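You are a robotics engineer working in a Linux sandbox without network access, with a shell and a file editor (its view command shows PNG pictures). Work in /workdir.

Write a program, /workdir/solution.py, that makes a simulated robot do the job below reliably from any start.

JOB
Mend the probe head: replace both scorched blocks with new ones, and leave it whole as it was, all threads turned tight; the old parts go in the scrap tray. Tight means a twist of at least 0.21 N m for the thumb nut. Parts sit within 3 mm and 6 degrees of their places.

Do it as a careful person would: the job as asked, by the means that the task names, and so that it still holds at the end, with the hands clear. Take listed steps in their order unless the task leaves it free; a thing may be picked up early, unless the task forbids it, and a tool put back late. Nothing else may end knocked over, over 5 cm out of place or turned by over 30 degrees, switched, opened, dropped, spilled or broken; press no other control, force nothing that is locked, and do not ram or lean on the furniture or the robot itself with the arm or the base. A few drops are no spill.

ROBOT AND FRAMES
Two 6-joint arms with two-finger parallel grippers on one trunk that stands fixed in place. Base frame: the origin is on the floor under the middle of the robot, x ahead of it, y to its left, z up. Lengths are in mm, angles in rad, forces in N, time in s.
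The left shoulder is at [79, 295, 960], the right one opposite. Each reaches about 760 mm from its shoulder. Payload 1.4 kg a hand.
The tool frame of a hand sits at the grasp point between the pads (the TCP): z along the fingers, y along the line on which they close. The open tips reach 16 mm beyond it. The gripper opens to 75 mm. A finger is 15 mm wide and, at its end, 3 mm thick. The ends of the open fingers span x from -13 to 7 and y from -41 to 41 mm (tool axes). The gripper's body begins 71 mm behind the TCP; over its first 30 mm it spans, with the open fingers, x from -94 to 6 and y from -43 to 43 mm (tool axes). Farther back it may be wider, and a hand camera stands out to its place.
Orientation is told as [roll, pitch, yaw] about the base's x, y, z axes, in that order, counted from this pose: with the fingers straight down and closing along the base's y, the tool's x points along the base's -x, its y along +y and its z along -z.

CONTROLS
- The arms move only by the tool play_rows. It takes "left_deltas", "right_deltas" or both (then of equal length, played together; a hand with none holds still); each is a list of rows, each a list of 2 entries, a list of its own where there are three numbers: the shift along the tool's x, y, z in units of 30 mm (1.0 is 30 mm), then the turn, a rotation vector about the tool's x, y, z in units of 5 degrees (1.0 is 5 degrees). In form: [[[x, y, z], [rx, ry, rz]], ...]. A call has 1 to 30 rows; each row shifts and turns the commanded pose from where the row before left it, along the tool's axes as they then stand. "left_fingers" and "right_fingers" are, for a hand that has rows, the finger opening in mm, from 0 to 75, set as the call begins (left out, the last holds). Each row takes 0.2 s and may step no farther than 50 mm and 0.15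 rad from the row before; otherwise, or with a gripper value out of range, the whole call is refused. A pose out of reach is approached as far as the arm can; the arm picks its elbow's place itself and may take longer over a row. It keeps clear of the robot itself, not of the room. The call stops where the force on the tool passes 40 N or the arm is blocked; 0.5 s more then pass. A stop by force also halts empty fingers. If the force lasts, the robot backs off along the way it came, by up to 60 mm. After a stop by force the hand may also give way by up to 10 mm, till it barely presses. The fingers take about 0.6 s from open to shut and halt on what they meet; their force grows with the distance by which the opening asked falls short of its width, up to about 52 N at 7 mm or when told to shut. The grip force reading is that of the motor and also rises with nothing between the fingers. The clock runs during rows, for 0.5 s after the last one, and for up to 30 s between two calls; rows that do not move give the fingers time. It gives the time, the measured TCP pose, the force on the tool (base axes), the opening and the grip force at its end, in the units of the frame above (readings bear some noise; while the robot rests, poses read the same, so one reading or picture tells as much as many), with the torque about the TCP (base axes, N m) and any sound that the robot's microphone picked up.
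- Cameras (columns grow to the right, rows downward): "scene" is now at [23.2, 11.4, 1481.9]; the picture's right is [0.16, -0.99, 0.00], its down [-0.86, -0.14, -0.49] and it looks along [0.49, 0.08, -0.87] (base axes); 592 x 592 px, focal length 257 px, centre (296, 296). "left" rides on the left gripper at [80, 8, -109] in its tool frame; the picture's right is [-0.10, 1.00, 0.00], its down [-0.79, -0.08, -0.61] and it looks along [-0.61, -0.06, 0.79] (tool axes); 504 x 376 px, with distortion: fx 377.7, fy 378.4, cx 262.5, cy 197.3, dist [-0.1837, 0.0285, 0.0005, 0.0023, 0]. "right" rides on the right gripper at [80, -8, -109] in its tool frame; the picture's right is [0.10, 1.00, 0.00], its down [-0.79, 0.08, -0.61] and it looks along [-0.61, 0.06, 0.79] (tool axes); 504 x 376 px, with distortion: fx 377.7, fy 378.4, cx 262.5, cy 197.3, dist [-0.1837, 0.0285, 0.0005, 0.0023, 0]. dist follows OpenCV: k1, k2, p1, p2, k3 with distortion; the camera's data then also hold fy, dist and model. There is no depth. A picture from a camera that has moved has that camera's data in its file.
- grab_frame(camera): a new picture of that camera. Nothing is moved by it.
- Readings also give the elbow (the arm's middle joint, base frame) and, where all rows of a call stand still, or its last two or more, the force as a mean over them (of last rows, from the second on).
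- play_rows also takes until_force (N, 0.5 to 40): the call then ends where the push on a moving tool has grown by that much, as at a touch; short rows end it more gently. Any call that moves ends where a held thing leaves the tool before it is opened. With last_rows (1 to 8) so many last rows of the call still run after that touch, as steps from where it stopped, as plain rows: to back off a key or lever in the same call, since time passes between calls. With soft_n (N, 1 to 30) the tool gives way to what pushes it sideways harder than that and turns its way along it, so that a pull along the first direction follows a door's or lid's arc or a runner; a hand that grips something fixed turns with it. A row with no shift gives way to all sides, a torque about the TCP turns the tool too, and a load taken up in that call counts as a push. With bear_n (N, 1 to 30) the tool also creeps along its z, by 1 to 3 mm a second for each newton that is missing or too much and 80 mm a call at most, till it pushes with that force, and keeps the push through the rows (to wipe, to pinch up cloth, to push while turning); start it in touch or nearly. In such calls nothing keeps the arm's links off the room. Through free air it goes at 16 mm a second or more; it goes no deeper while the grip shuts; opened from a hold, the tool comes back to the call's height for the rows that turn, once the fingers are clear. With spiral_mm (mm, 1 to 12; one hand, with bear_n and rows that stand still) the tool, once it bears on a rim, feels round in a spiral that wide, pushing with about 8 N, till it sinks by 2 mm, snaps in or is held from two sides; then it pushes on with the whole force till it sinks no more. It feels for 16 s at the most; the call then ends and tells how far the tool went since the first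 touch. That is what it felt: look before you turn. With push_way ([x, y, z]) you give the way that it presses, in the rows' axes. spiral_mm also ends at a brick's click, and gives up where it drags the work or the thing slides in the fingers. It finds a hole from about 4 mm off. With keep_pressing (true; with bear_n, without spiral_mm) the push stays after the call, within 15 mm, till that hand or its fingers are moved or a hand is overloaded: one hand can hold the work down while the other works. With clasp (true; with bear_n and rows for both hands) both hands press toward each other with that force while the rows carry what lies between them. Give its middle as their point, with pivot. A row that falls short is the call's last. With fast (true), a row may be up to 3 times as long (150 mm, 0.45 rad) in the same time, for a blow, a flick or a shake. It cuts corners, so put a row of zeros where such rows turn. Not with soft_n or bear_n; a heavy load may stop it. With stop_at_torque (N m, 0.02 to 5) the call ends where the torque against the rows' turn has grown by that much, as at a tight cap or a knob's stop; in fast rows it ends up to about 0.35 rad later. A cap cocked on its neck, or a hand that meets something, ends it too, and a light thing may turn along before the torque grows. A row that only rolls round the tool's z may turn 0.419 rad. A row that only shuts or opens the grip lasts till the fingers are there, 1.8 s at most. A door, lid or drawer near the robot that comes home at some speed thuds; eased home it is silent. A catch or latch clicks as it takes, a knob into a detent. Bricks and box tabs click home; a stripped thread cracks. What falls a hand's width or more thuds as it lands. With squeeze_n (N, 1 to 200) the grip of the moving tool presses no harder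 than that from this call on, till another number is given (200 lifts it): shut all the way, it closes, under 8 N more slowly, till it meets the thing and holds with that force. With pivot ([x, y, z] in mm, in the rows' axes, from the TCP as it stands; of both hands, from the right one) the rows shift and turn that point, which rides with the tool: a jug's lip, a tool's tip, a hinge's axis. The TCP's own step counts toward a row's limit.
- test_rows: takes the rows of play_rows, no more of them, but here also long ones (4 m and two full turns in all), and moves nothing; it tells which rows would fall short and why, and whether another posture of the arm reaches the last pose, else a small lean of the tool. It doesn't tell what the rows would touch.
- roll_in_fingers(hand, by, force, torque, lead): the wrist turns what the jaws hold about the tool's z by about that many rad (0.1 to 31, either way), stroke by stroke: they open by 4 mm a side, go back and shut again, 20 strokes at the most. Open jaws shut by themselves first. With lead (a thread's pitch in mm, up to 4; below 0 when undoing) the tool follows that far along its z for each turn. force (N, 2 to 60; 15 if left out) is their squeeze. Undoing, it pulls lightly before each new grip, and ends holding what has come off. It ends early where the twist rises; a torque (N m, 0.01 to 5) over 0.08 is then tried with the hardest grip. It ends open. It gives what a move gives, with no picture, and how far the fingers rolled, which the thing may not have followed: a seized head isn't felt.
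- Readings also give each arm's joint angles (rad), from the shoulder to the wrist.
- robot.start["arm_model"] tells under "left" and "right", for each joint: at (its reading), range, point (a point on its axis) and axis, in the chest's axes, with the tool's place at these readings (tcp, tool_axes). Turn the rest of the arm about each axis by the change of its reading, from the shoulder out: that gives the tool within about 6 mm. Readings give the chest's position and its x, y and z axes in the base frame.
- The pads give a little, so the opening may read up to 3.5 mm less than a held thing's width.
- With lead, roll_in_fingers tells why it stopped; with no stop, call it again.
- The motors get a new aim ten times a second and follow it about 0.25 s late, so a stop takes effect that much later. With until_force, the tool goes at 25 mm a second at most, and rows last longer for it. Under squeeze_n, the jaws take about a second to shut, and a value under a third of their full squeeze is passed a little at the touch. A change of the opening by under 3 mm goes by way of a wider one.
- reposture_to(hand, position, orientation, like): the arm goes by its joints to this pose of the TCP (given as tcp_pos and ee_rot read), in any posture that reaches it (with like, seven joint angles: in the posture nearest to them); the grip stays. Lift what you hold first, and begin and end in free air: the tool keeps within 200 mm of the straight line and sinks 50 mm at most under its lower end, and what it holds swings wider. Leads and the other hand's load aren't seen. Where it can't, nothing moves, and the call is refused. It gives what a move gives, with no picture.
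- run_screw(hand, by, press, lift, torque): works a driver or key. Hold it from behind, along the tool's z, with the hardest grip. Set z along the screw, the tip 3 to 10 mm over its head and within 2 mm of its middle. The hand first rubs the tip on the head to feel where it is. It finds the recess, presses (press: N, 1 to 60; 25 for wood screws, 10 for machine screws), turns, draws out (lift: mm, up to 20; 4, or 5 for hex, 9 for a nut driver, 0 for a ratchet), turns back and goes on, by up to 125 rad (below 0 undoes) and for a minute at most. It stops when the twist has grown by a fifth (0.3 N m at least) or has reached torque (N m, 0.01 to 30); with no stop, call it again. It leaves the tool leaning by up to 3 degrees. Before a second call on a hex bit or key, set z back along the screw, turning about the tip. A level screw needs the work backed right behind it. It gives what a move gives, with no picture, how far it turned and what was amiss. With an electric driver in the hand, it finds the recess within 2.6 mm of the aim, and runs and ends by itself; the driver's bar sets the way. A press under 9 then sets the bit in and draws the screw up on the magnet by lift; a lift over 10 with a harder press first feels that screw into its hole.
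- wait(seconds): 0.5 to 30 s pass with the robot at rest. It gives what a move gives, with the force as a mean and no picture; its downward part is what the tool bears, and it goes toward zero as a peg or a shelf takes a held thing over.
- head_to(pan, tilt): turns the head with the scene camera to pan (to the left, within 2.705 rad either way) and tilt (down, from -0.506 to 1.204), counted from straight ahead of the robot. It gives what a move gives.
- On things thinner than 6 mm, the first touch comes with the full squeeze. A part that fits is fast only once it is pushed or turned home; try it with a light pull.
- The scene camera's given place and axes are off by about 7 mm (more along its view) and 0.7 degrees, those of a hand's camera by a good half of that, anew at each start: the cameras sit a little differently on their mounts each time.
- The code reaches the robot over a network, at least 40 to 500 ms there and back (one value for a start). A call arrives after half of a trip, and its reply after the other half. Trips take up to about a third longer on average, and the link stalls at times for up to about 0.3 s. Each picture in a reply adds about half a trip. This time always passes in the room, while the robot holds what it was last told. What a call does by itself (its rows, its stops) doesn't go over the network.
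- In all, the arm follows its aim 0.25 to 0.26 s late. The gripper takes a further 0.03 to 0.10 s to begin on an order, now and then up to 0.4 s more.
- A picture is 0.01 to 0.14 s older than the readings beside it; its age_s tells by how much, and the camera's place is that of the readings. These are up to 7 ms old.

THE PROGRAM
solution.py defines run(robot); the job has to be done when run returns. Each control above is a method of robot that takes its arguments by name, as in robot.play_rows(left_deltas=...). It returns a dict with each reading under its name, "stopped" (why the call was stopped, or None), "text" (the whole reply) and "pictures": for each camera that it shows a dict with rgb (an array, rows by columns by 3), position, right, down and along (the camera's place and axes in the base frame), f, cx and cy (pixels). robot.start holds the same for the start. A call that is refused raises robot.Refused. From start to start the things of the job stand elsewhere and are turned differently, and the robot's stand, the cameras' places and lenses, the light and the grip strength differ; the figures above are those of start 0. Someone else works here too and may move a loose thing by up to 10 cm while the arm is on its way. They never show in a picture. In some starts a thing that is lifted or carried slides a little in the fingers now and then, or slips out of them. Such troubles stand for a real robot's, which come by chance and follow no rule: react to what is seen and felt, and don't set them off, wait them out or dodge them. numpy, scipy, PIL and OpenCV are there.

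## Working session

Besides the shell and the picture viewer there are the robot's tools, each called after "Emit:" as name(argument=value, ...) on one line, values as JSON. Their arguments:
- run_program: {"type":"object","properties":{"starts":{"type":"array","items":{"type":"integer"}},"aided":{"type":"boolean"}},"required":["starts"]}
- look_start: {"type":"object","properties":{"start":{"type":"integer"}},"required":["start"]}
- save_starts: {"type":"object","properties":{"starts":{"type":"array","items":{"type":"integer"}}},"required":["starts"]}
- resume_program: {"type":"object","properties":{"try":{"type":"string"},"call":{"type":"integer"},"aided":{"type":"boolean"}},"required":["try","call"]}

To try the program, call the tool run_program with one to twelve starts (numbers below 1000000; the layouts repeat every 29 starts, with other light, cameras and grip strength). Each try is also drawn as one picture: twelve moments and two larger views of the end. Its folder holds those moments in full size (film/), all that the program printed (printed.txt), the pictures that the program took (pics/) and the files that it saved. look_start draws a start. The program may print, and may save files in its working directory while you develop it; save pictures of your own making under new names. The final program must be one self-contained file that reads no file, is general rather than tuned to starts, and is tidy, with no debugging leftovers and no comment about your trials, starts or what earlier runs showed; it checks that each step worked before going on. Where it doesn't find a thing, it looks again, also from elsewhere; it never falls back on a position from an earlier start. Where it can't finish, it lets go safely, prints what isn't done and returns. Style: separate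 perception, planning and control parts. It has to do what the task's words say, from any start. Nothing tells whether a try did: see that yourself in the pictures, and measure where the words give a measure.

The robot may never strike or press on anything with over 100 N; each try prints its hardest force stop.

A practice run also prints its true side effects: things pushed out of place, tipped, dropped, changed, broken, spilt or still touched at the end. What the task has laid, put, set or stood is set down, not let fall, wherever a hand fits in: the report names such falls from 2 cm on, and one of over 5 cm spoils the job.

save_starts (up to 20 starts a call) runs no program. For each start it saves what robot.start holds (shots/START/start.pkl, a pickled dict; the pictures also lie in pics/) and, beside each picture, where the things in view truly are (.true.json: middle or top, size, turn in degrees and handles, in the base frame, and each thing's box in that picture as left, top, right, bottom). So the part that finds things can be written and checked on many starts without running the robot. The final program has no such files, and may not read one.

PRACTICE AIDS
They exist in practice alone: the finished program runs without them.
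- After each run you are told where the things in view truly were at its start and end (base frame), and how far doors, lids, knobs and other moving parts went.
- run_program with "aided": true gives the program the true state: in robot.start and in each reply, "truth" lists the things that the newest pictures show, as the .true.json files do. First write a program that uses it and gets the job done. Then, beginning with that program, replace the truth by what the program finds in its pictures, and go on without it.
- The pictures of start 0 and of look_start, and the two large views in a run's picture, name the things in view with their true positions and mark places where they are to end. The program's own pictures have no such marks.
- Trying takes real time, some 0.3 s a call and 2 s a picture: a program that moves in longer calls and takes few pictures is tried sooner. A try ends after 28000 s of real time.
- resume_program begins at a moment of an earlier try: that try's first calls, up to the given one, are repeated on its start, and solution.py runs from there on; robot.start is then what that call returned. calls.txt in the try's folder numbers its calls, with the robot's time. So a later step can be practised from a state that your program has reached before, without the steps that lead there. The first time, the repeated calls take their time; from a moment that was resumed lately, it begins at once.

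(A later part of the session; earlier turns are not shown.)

View /workdir/runs/013_start0/film.png

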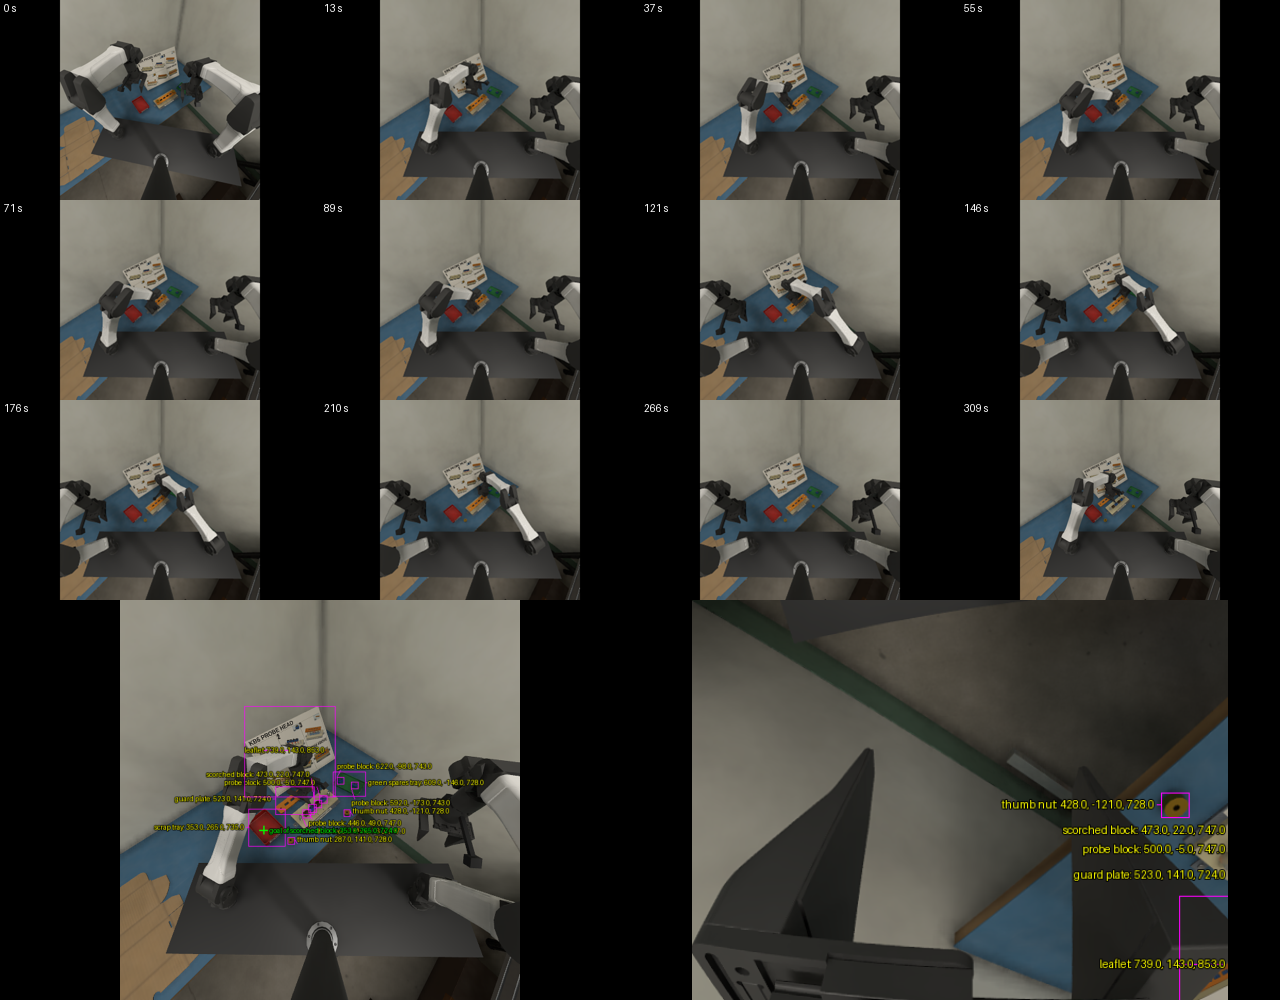

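```bash
cd /workdir; ls; wc -l src/*.py dev/*.py; cat solution.py
```

```text
dev
pics
runs
shots
solution.py
src
start0
v
   103 src/a_geometry.py
   294 src/b_vision.py
   147 src/c_models.py
   210 src/d_finding.py
   143 src/e_kinematics.py
   205 src/f_planning.py
   134 src/g_grasps.py
   149 src/h_arm.py
   428 src/i_skills.py
    27 src/j_job.py
    41 dev/ba.py
    23 dev/dl.py
    12 dev/layouts.py
     9 dev/lg.py
   135 dev/mock.py
    15 dev/mont.py
    39 dev/plan1.py
    12 dev/rec.py
    20 dev/t1.py
    11 dev/t10.py
    12 dev/t11.py
    28 dev/t12.py
    14 dev/t13.py
    18 dev/t14.py
     4 dev/t15.py
     7 dev/t2.py
    26 dev/t3.py
    19 dev/t4.py
    65 dev/t5.py
    27 dev/t6.py
    27 dev/t7.py
    24 dev/t8.py
    13 dev/t9.py
    19 dev/truths.py
    42 dev/wrap.py
    34 dev/x1.py
    82 dev/xlib.py
  2618 total
import sys; sys.path.insert(0,'/workdir/dev')
from wrap import *
def run(robot):
    R,J=begin(robot)
    try:
        J.take_stock();keep(J,'stock')
        for n in J.scene.those('nut'):
            J.unscrew(n);keep(J,n.name)
        J.remove_plate();keep(J,'plate')
        seen=[]
        for x,d in((0,230),(-40,180),(40,180),(0,200)):
            v,t=J.inspect(J.scene.seat(x,25)[:3,3],d,seen);seen.append(t)
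    finally: R.save()
```

```bash
cd /workdir; cat src/a_geometry.py src/b_vision.py src/c_models.py
```

```text
import math

import cv2
import numpy as np
from scipy.spatial.transform import Rotation

# =============================================================================
# Geometry. Lengths are in mm, poses are 4 x 4 matrices.
# =============================================================================

UP = np.array([0.0, 0.0, 1.0])
FINGERS_DOWN = np.diag([-1.0, 1.0, -1.0])
DEG = math.pi / 180


def pose(position=(0, 0, 0), axes=None):
    matrix = np.eye(4)
    matrix[:3, 3] = position
    if axes is not None:
        matrix[:3, :3] = axes
    return matrix


def poses(positions, axes):
    """An array of poses from arrays of positions and of axes."""
    positions, axes = np.asarray(positions, float), np.asarray(axes, float)
    matrices = np.tile(np.eye(4), np.broadcast_shapes(positions.shape[:-1], axes.shape[:-2]) + (1, 1))
    matrices[..., :3, 3], matrices[..., :3, :3] = positions, axes
    return matrices


def rotate(axes, vectors):
    return (axes @ np.asarray(vectors, float)[..., None])[..., 0]


def spins(axis, angles):
    """Turn matrices about one axis, for an array of angles."""
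    cross = np.cross(np.eye(3), axis)
    angles = np.asarray(angles)[..., None, None]
    return np.eye(3) + np.sin(angles) * cross + (1 - np.cos(angles)) * (cross @ cross)


def planar(positions, yaws):
    return poses(positions, spins(UP, yaws))


def inverse(matrices):
    axes = np.swapaxes(matrices[..., :3, :3], -1, -2)
    return poses(-rotate(axes, matrices[..., :3, 3]), axes)


def apply(matrix, points):
    return np.asarray(points, float) @ matrix[:3, :3].T + matrix[:3, 3]


def turn(vector):
    return Rotation.from_rotvec(np.array(vector, float)).as_matrix()


def turn_vector(axes):
    return Rotation.from_matrix(axes[:3, :3]).as_rotvec()


def upright(position, yaw=0.0):
    return pose(position, turn(UP * yaw))


def yaw_of(matrix):
    return math.atan2(matrix[1, 0], matrix[0, 0])


def lean_of(matrix):
    return math.acos(min(1.0, max(-1.0, matrix[2, 2])))


def wrap(angle, period=2 * math.pi):
    return (angle + period / 2) % period - period / 2


def shifted(matrices, shift):
    return poses(matrices[..., :3, 3] + shift, matrices[..., :3, :3])


def unit(vectors):
    return vectors / np.maximum(np.linalg.norm(vectors, axis=-1, keepdims=True), 1e-9)


def twist_pose(twist):
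    """The small motion given by a shift and a turn about the origin."""
    spin = turn(twist[3:])
    return pose(turn(twist[3:] / 2) @ twist[:3], spin)


def freedom(frame, shifts, turns):
    """Twists (6 x n) along and about the axes of a frame, one standard deviation each."""
    shifts, turns = np.broadcast_to(shifts, 3), np.broadcast_to(turns, 3)
    columns = []
    for axis, shift, angle in zip(frame[:3, :3].T, shifts, turns):
        if shift:
            columns.append(np.r_[axis, 0, 0, 0] * shift)
        if angle:
            columns.append(np.r_[np.cross(frame[:3, 3], axis), axis] * angle)
    return np.array(columns).T
# =============================================================================
# Perception, part 1: pictures, and fitting the edges of a known shape to them
# =============================================================================

# Colours as (log red/green, log blue/green): the middle and the spread.
COLOURS = {
    "orange": ((0.52, -1.05), (0.22, 0.50)),
    "brass": ((0.28, -1.20), (0.22, 0.55)),
    "beige": ((0.04, -0.27), (0.11, 0.15)),
    "grey": ((0.00, 0.00), (0.13, 0.14)),
    "blue": ((-0.85, 0.58), (0.55, 0.20)),
    "bench": ((-0.42, 0.22), (0.22, 0.13)),
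    "green": ((-0.95, -0.60), (0.45, 0.27)),
    "red": ((1.30, -0.08), (0.50, 0.35)),
    "dark": ((0.02, -0.03), (0.22, 0.20)),
}


class Picture:
    """One camera picture with its lens and its colour maps."""

    def __init__(self, data):
        self.rgb = np.asarray(data["rgb"], np.float32)
        self.height, self.width = self.rgb.shape[:2]
        self.focal = np.array([data["f"], data.get("fy", data["f"])], float)
        self.centre = np.array([data["cx"], data["cy"]], float)
        self.dist = np.array(data.get("dist", np.zeros(5)), float)
        axes = np.column_stack([data["right"], data["down"], data["along"]])
        self.given_pose = pose(data["position"], Rotation.from_matrix(axes).as_matrix())
        self.smooth = cv2.GaussianBlur(self.rgb, (0, 0), 0.7)
        logs = np.log(self.smooth + 4.0)
        self.chroma = np.dstack([logs[..., 0] - logs[..., 1], logs[..., 2] - logs[..., 1]])
        self.hidden = np.zeros((self.height, self.width), bool)
        self.maps = {}

    def colour(self, name):
        """How well each pixel matches a colour, from 0 to 1."""
        if name not in self.maps:
            if name is None:
                self.maps[name] = np.ones((self.height, self.width), np.float32)
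            else:
                middle, spread = COLOURS[name]
                far = (((self.chroma - np.float32(middle)) / np.float32(spread)) ** 2).sum(axis=2)
                if name == "dark":
                    far = far + (self.smooth.mean(axis=2) / 65) ** 4
                self.maps[name] = 1 / (1 + (far / 2) ** 2)
        return self.maps[name]

    def project(self, points):
        """Pixels of points given in the camera's frame."""
        flat = points[..., :2] / np.maximum(points[..., 2:], 1.0)
        flat = flat * np.minimum(1, 1.3 / np.maximum(np.linalg.norm(flat, axis=-1, keepdims=True), 1e-9)) \
            if self.dist.any() else flat
        x, y = flat[..., 0], flat[..., 1]
        k1, k2, p1, p2, k3 = self.dist
        r2 = x * x + y * y
        radial = 1 + r2 * (k1 + r2 * (k2 + r2 * k3))
        bent = np.stack([x * radial + 2 * p1 * x * y + p2 * (r2 + 2 * x * x),
                         y * radial + 2 * p2 * x * y + p1 * (r2 + 2 * y * y)], axis=-1)
        return bent * self.focal + self.centre

    def rays(self, pixels):
        """Directions in the camera's frame that the pixels look along."""
        matrix = np.array([[self.focal[0], 0, self.centre[0]], [0, self.focal[1], self.centre[1]], [0, 0, 1]])
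        flat = cv2.undistortPointsIter(np.asarray(pixels, float).reshape(-1, 1, 2), matrix, self.dist, None, None,
                                       (cv2.TERM_CRITERIA_COUNT, 15, 0)).reshape(-1, 2)
        return np.column_stack([flat, np.ones(len(flat))])

    def shows(self, pixels, border=3):
        """Which pixels lie in the picture and clear of the fingers."""
        x, y = np.rint(pixels[..., 0]).astype(int), np.rint(pixels[..., 1]).astype(int)
        inside = (x >= border) & (y >= border) & (x < self.width - border) & (y < self.height - border)
        return inside & ~self.hidden[np.clip(y, 0, self.height - 1), np.clip(x, 0, self.width - 1)]

    def motion(self, points, twists):
        """Pixel shifts (n x 2 x k) of the points under each of the twists."""
        moves = twists[:3].T[None] + np.cross(twists[3:].T[None], points[:, None])
        return (self.project(points[:, None] + 0.01 * moves) - self.project(points)[:, None]).transpose(0, 2, 1) * 100


def sample(image, pixels):
    pixels = np.asarray(pixels, np.float32)
    grid = pixels.reshape(len(pixels), -1, 2)
    values = cv2.remap(image, grid[..., 0], grid[..., 1], cv2.INTER_LINEAR, borderMode=cv2.BORDER_REPLICATE)
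    return values.reshape(pixels.shape[:-1] + image.shape[2:])


class Shape:
    """Points on the edges of a rigid thing, and the convex solids that it is made of.

    Each point has the edge's direction, the normals of the two faces that meet there, the ways into
    those faces, and the thing's colour.
    """

    FIELDS = ("points", "along", "normals", "inward", "colours", "alone")

    def __init__(self):
        self.points, self.along = np.zeros((0, 3)), np.zeros((0, 3))
        self.normals, self.inward = np.zeros((0, 2, 3)), np.zeros((0, 2, 3))
        self.colours, self.alone = np.zeros(0, object), np.zeros(0, bool)
        self.solids = []

    def edge(self, start, end, normals, inward, colour, alone, step):
        start, end = np.array(start, float), np.array(end, float)
        count = max(1, round(np.linalg.norm(end - start) / step))
        part = Shape()
        part.points = start + np.outer((np.arange(count) + 0.5) / count, end - start)
        part.along = np.tile(unit(end - start), (count, 1))
        part.normals, part.inward = np.tile(normals, (count, 1, 1)), np.tile(inward, (count, 1, 1))
        part.colours, part.alone = np.full(count, colour, object), np.full(count, alone)
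        return self.add(part)

    def prism(self, outline, low, high, colour, edges="top bottom sides", hole=False, alone=True, step=3.0,
              corner=0.0):
        """An upright prism over a counter-clockwise outline. Alone: its surroundings have another colour."""
        outline = np.column_stack([outline, np.zeros(len(outline))])
        ways = unit(np.roll(outline, -1, axis=0) - outline)
        outward = np.cross(ways, UP) * (-1 if hole else 1)
        for i, (a, b) in enumerate(zip(outline, np.roll(outline, -1, axis=0))):
            a_in, b_in, out = a + ways[i] * corner, b - ways[i] * corner, outward[i]
            if "top" in edges:
                second = np.zeros(3) if hole else out
                self.edge(a_in + UP * high, b_in + UP * high, [UP, second], [-out, -UP], colour, alone, step)
            if "bottom" in edges:
                self.edge(a_in + UP * low, b_in + UP * low, [-UP, out], [-out, UP], colour, alone, step)
            if "sides" in edges:
                self.edge(a + UP * (low + 1), a + UP * (high - 1), [outward[i - 1], out], [-ways[i - 1], ways[i]],
                          colour, alone, step)
        if not hole:
            normals = np.vstack([outward, UP, -UP])
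            self.solids.append((normals, np.r_[(outward * outline).sum(axis=1), high, -low]))
        return self

    def box(self, length, width, low, high, x=0.0, y=0.0):
        """A solid with no edges to look for."""
        return self.prism(rectangle(length, width, x, y), low, high, None, "")

    def add(self, other, place=None, only_hiding=False):
        place = np.eye(4) if place is None else place
        axes = place[:3, :3].T
        if not only_hiding:
            moved = (apply(place, other.points), other.along @ axes, other.normals @ axes, other.inward @ axes,
                     other.colours, other.alone)
            for field, values in zip(self.FIELDS, moved):
                setattr(self, field, np.concatenate([getattr(self, field), values]))
        self.solids += [(n @ axes, d + n @ axes @ place[:3, 3]) for n, d in other.solids]
        return self

    def hides(self, eye, points, skin=0.4):
        """Which points a solid hides from the eye."""
        hidden = np.zeros(len(points), bool)
        for normals, offsets in self.solids:
            room = offsets - skin - normals @ eye
            rate = (points - eye) @ normals.T
            with np.errstate(divide="ignore", invalid="ignore"):
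                cross = room / rate
            enter = np.where(rate < 0, cross, 0).max(axis=1)
            leave = np.where(rate >= 0, cross, 1).min(axis=1)
            hidden |= np.maximum(enter, 0) < np.minimum(leave, 1)
        return hidden


def rectangle(length, width, x=0.0, y=0.0):
    return np.array([[-1, -1], [1, -1], [1, 1], [-1, 1]]) * [length / 2, width / 2] + [x, y]


def circle(radius, x=0.0, y=0.0, sides=20):
    angles = np.arange(sides) * 2 * math.pi / sides
    return np.column_stack([np.cos(angles), np.sin(angles)]) * radius + [x, y]


def ring(length, width, height=0.0, step=10.0):
    """Points round a rectangle."""
    corners = rectangle(length, width)
    sides = [np.linspace(a, b, max(2, round(np.linalg.norm(b - a) / step)), endpoint=False)
             for a, b in zip(corners, np.roll(corners, -1, axis=0))]
    return np.column_stack([np.vstack(sides), np.full(sum(map(len, sides)), height)])


class Outline:
    """The edge points of a shape that a picture should show, for one pose in the camera's frame."""

    def __init__(self, picture, shape, place, border=3):
        eye = inverse(place)[:3, 3]
        facing = np.einsum("nfk,nk->nf", shape.normals, unit(eye - shape.points))
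        front = facing > 0.12
        points = apply(place, shape.points)
        pixels = picture.project(points)
        keep = front.any(axis=1) & (points[:, 2] > 25) & (picture.shows(pixels, border) if border else True)
        index = np.flatnonzero(keep)
        index = index[~shape.hides(eye, shape.points[index])]
        self.index, self.points, self.pixels = index, points[index], pixels[index]
        self.crease = front[index].all(axis=1)
        self.colours, self.alone = shape.colours[index], shape.alone[index] & ~self.crease
        self.along = unit(picture.project(apply(place, shape.points[index] + shape.along[index])) - self.pixels)
        across = self.along[:, ::-1] * [1, -1]
        inward = shape.inward[index, facing[index].argmax(axis=1)]
        inner = picture.project(apply(place, shape.points[index] + inward)) - self.pixels
        self.across = across * np.where((across * inner).sum(axis=1) > 0, -1, 1)[:, None]

    def __len__(self):
        return len(self.index)

    def edges_near(self, picture, reach, count=3):
        """Offsets along each outward normal of the likeliest picture edges, and their strengths."""
        steps = np.arange(-reach - 3, reach + 4, dtype=np.float32)
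        lines = self.pixels[:, None] + steps[None, :, None] * self.across[:, None]
        profile = sum(sample(picture.smooth, lines + side * self.along[:, None]) for side in (-1.2, 0, 1.2)) / 3
        match = np.zeros(lines.shape[:2], np.float32)
        for name in set(self.colours):
            chosen = self.colours == name
            match[chosen] = sample(picture.colour(name), lines[chosen])
        slope = np.linalg.norm(profile[:, 2:] - profile[:, :-2], axis=2)
        contrast = slope[:, 2:-2] / (profile[:, 3:-3].mean(axis=2) + 25)
        inner, outer = np.maximum(match[:, :-6], match[:, 1:-5]), match[:, 6:]
        fits = inner * np.where(self.crease[:, None], outer, np.where(self.alone[:, None], 1 - 0.8 * outer, 1))
        before, here, after = slope[:, 1:-3], slope[:, 2:-2], slope[:, 3:-1]
        peak = (here >= before) & (here > after) & picture.shows(lines[:, 3:-3], 2)
        strength = peak * fits * contrast ** 2 / (contrast ** 2 + 0.12 ** 2)
        offsets = steps[3:-3] + 0.5 * (before - after) / np.minimum(before - 2 * here + after, -1e-6)
        best = np.argsort(-strength, axis=1)[:, :count]
        strength = np.take_along_axis(strength, best, 1)
        return np.where(strength > 0, np.take_along_axis(offsets, best, 1), 0), strength


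class Fit:
    """A shape's pose in the camera's frame, with the measures of how far it can be trusted."""

    def __init__(self, place, support, count, information, outline=None, offsets=None, weights=None):
        self.place, self.support, self.count, self.information = place, support, count, information
        self.outline, self.offsets, self.weights = outline, offsets, weights


def search_shape(picture, shape, place, twists, rounds=4, tries=1200):
    """Finds a shape roughly, by drawing poses and keeping those whose outline sits on its colours."""
    random = np.random.default_rng(0)
    spread = np.eye(twists.shape[1])
    total = np.zeros(twists.shape[1])
    start = place
    for _ in range(rounds):
        outline = Outline(picture, shape, place, border=0)
        chosen = np.flatnonzero(outline.alone & (np.abs(outline.pixels - picture.centre) < picture.width * 0.6).all(1))
        if len(chosen) < 8:
            break
        chosen = random.permutation(chosen)[:220]
        motion = picture.motion(outline.points[chosen], twists)
        draws = random.normal(size=(tries, len(total))) @ spread.T
        draws[0] = 0
        moves = np.einsum("nak,tk->nta", motion, draws)
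        gap = float(np.clip(0.22 * np.sqrt((moves ** 2).mean()), 1.5, 6))
        pixels = outline.pixels[chosen, None] + moves
        step = gap * outline.across[chosen, None]
        score = np.zeros(pixels.shape[:2])
        for name in set(outline.colours[chosen]):
            rows = outline.colours[chosen] == name
            blurred = cv2.GaussianBlur(picture.colour(name), (0, 0), gap * 0.6)
            score[rows] = sample(blurred, pixels[rows] - step[rows]) - sample(blurred, pixels[rows] + step[rows])
        score = np.where(picture.shows(pixels), score, 0.1).mean(axis=0) - 0.003 * ((draws + total) ** 2).sum(axis=1)
        elite = draws[np.argsort(-score)[:tries // 40]]
        middle = elite[:tries // 150].mean(axis=0)
        total = total + middle
        spread = np.linalg.cholesky(1.3 * np.cov(elite.T).reshape(len(total), -1) + 0.03 * spread @ spread.T)
        place = twist_pose(twists @ total) @ start
    return place


def fit_shape(picture, shape, guess, twists, start=None, reaches=(12, 6, 4)):
    """Draws a shape's edges onto those of the picture. The twists tell how far the guess may be off."""
    size = twists.shape[1]
    values = np.zeros(size)
    if start is not None:
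        change = start @ inverse(guess)
        spin = turn_vector(change)
        values = np.linalg.lstsq(twists, np.r_[turn(-spin / 2) @ change[:3, 3], spin], rcond=None)[0]
    result = Fit(guess, 0.0, 0, np.eye(size))
    for reach in reaches:
        outline = Outline(picture, shape, twist_pose(twists @ values) @ guess)
        if len(outline) < 6:
            return Fit(guess, 0.0, 0, np.eye(size))
        offsets, strength = outline.edges_near(picture, reach)
        slopes = np.einsum("na,nak->nk", outline.across, picture.motion(outline.points, twists))
        change = np.zeros(size)
        for window in np.geomspace(reach / 2, max(0.8, reach / 6), 6):
            misses = offsets - (slopes @ change)[:, None]
            weights = strength * np.exp(-0.5 * (misses / window) ** 2)
            weights /= weights.sum(axis=1, keepdims=True) + 0.12
            trust = 1 / (1.5 + 0.5 * window ** 2)
            information = trust * (slopes.T * weights.sum(axis=1)) @ slopes + np.eye(size)
            change = np.linalg.solve(information, trust * slopes.T @ (weights * offsets).sum(axis=1) - values)
        values = values + change
        found = weights.sum(axis=1)
        result = Fit(twist_pose(twists @ values) @ guess, float(found.mean()), float(found.sum()), information,
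                     outline, (weights * offsets).sum(axis=1) / np.maximum(found, 1e-6), found)
    return result
# =============================================================================
# Perception, part 2: the shapes of the parts and of the fingers
# The head's frame: x along the row of sockets, y away from its label, z up from the bench.
# Each loose part has its origin in the middle of its underside.
# =============================================================================

BENCH_Z = 720.0
BASE_TOP = 15.0
PLATE_SIZE, PLATE_SEAT = (224.0, 52.0, 8.0), 33.0
NUT_RADIUS, NUT_HEIGHT, NUT_SEAT = 14.66, 17.0, 41.0
STUD_X, STUD_TOP = (-94.0, 94.0), 51.0
PITCH, THREAD_TOP = 1.25, 49.3
SOCKET_X = (-57.0, -19.0, 19.0, 57.0)
BLOCK_BODY, BLOCK_FOOT, BLOCK_HEIGHT, BLOCK_SEAT = (30.0, 24.0, 16.0), (22.0, 14.0, 7.5), 38.0, 8.0
TRAY_SIZES, TRAY_FLOOR, TRAY_WALL = {"red": (110.0, 150.0, 30.0), "green": (100.0, 150.0, 16.0)}, 4.0, 5.0
LEAFLET_WIDTH, LEAFLET_FRONT, LEAFLET_TOP, LEAFLET_BACK = 420.0, (-96.0, 0.0), (38.0, 265.0), (96.0, 0.0)
FULL_OPENING = 75.0
PAD = np.array([-1.0, 0.0, 10.5])

# The outlines of the right hand's fingers as its camera sees them, when shut; the left hand is their mirror image.
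FINGER_OUTLINES = (
    (-1, [[-43.6, -1.4, -26.0], [-8.8, 0.3, 14.2], [3.9, -0.1, 18.4], [5.6, -2.5, 17.7], [5.5, -7.6, -10.3],
          [5.5, -22.3, -45.8], [4.1, -24.4, -49.6], [3.5, -24.8, -63.8]],
     [[5.0, -26.0, -100.0], [5.0, 38.0, -100.0], [5.0, 38.0, -59.0], [5.0, -1.0, -59.0]]),
    (1, [[-49.5, 2.2, -32.4], [-7.1, -0.1, 15.2], [5.5, 0.3, 17.5], [4.9, 3.6, 17.8], [6.0, 7.4, -10.2],
         [6.2, 24.9, -52.5], [4.8, 26.3, -57.4]],
     [[-60.0, 27.0, -70.0], [-70.0, 1.0, -60.0]]),
)


def base_shape():
    shape = Shape().prism(rectangle(236, 100), 6, BASE_TOP, "beige", "top", corner=4)
    shape.prism(rectangle(236, 115, 0, -7.5), 0, 5.7, "grey", "top", corner=2, step=4)
    return shape.prism(rectangle(280, 24), 0, 3, "grey", "top", corner=1)


def plate_shape():
    shape = Shape().prism(rectangle(*PLATE_SIZE[:2]), 0, PLATE_SIZE[2], "orange", "top bottom", corner=4)
    for x in SOCKET_X:
        shape.prism(rectangle(25.6, 13.6, x), 0, PLATE_SIZE[2], "orange", "top", hole=True, corner=2)
    return shape


def stud_shape():
    shape = Shape().prism(circle(4.0, sides=8), PLATE_SEAT, STUD_TOP, None, "")
    return shape.prism(circle(8.0, sides=8), BASE_TOP, PLATE_SEAT, None, "")


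def socket_shape():
    return Shape().prism(rectangle(22.8, 14.8), BLOCK_SEAT, BASE_TOP, "beige", "top", hole=True, alone=False, corner=1)


def nut_shape():
    shape = Shape().prism(circle(NUT_RADIUS, sides=24), 0, NUT_HEIGHT, "brass", "top bottom", alone=False)
    return shape.prism(circle(4.3, sides=12), 0, NUT_HEIGHT, "brass", "top", hole=True, alone=False)


def block_shape(colour):
    low, high = BLOCK_FOOT[2], BLOCK_FOOT[2] + BLOCK_BODY[2]
    shape = Shape().prism(rectangle(*BLOCK_BODY[:2]), low, high, colour, corner=1.5, step=2)
    return shape.box(*BLOCK_FOOT[:2], 0, low).box(21, 9, high, BLOCK_HEIGHT)


def tray_shape(colour):
    length, width, height = TRAY_SIZES[colour]
    shape = Shape().prism(rectangle(length, width), 0, height, colour, "top bottom", corner=8, step=5)
    shape.solids = []
    for way in (-1, 1):
        shape.box(length, TRAY_WALL, 0, height, y=way * (width - TRAY_WALL) / 2)
        shape.box(TRAY_WALL, width, 0, height, x=way * (length - TRAY_WALL) / 2)
    return shape.box(length, width, 0, TRAY_FLOOR)


def leaflet_shape():
    """The standing leaflet: the edges of its face, and a solid round the face and its prop."""
    low, high, back = (np.r_[0, corner] for corner in (LEAFLET_FRONT, LEAFLET_TOP, LEAFLET_BACK))
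    half, rise = np.array([LEAFLET_WIDTH / 2, 0, 0]), unit(high - low)
    face, rear = np.cross([1, 0, 0], rise), np.cross([1, 0, 0], unit(back - high))
    shape = Shape()
    corners = [low - half, low + half, high + half, high - half]
    for start, end in zip(corners, corners[1:] + corners[:1]):
        shape.edge(start, end, [face, np.zeros(3)], [np.cross(face, unit(end - start)), UP], "grey", False, 12)
    normals = np.array([face, rear, UP, [1, 0, 0], [-1, 0, 0], [0, -1, 0]])
    shape.solids = [(normals, np.array([face @ low + 0.2, rear @ back, high[2], half[0], half[0], -low[1]]))]
    return shape


class Form:
    """A kind of loose part: its shape and colour, and the box of its body by which it is gripped."""

    def __init__(self, shape, colour, size, bottom, height, tip_heights, grip_axes):
        self.shape, self.colour, self.size, self.height = shape, colour, np.array(size), height
        self.middle = UP * (bottom + size[2] / 2)
        self.tip_heights, self.grip_axes = tip_heights, grip_axes
        self.corners = np.vstack([ring(size[0], size[1], bottom, 16), ring(*BLOCK_FOOT[:2], 0, 8)])


BASE, STUD, SOCKET, LEAFLET = base_shape(), stud_shape(), socket_shape(), leaflet_shape()
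TRAYS = {colour: tray_shape(colour) for colour in TRAY_SIZES}
FORMS = {
    "nut": Form(nut_shape(), "brass", (28.5, 28.5, NUT_HEIGHT), 0, NUT_HEIGHT, (5.5,), (2,)),
    "plate": Form(plate_shape(), "orange", PLATE_SIZE, 0, PLATE_SIZE[2], (1.3,), (1,)),
    "old": Form(block_shape("dark"), "dark", BLOCK_BODY, BLOCK_FOOT[2], BLOCK_HEIGHT, (3.0, 6.5), (1, 0)),
    "new": Form(block_shape("blue"), "blue", BLOCK_BODY, BLOCK_FOOT[2], BLOCK_HEIGHT, (3.0, 6.5), (1, 0)),
}


def finger_polygons(side, opening):
    """For each finger, in the tool's frame: the corners of its clear outline and those of its root."""
    mirror = [1, 1 if side == "right" else -1, 1]
    return [[(np.array(corners) + [0, way * opening / 2, 0]) * mirror for corners in parts]
            for way, *parts in FINGER_OUTLINES]


def finger_shape(side, opening):
    shape = Shape()
    for corners, _ in finger_polygons(side, opening):
        middle = corners.mean(axis=0)
        for start, end in zip(corners, corners[1:]):
            shape.edge(start, end, [[0.6, 0, -0.8], [0, 0, 0]], [unit(middle - (start + end) / 2), UP], "dark", True,
                       2.5)
    return shape


def hide_fingers(picture, side, opening, tool_in_camera):
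    mask = np.zeros((picture.height, picture.width), np.uint8)
    for corners, root in finger_polygons(side, opening):
        ring = np.vstack([corners, root, corners[:1]])
        dense = np.concatenate([np.linspace(a, b, 6) for a, b in zip(ring, ring[1:])])
        cv2.fillPoly(mask, [np.rint(picture.project(apply(tool_in_camera, dense))).astype(np.int32)], 1)
    rail = picture.project(apply(tool_in_camera, [[0, 0, -70]]))[0, 1]
    mask[int(rail):] = 1
    picture.hidden = cv2.dilate(mask, np.ones((5, 5), np.uint8)) > 0


def find_tool(picture, side, opening, guess):
    """The tool's pose in the frame of its own camera, from the fingers' outlines."""
    shape = finger_shape(side, opening)
    twists = freedom(np.eye(4), (2.5, 2.5, 5), 0.3 * DEG)
    best = None
    for depth in (0, -8, 8, -15, 15):
        rough = search_shape(picture, shape, shifted(guess, UP * depth), twists)
        fit = fit_shape(picture, shape, guess, twists, rough)
        best = fit if best is None or fit.support > best.support else best
        if best.support > 0.72:
            break
    return best
```

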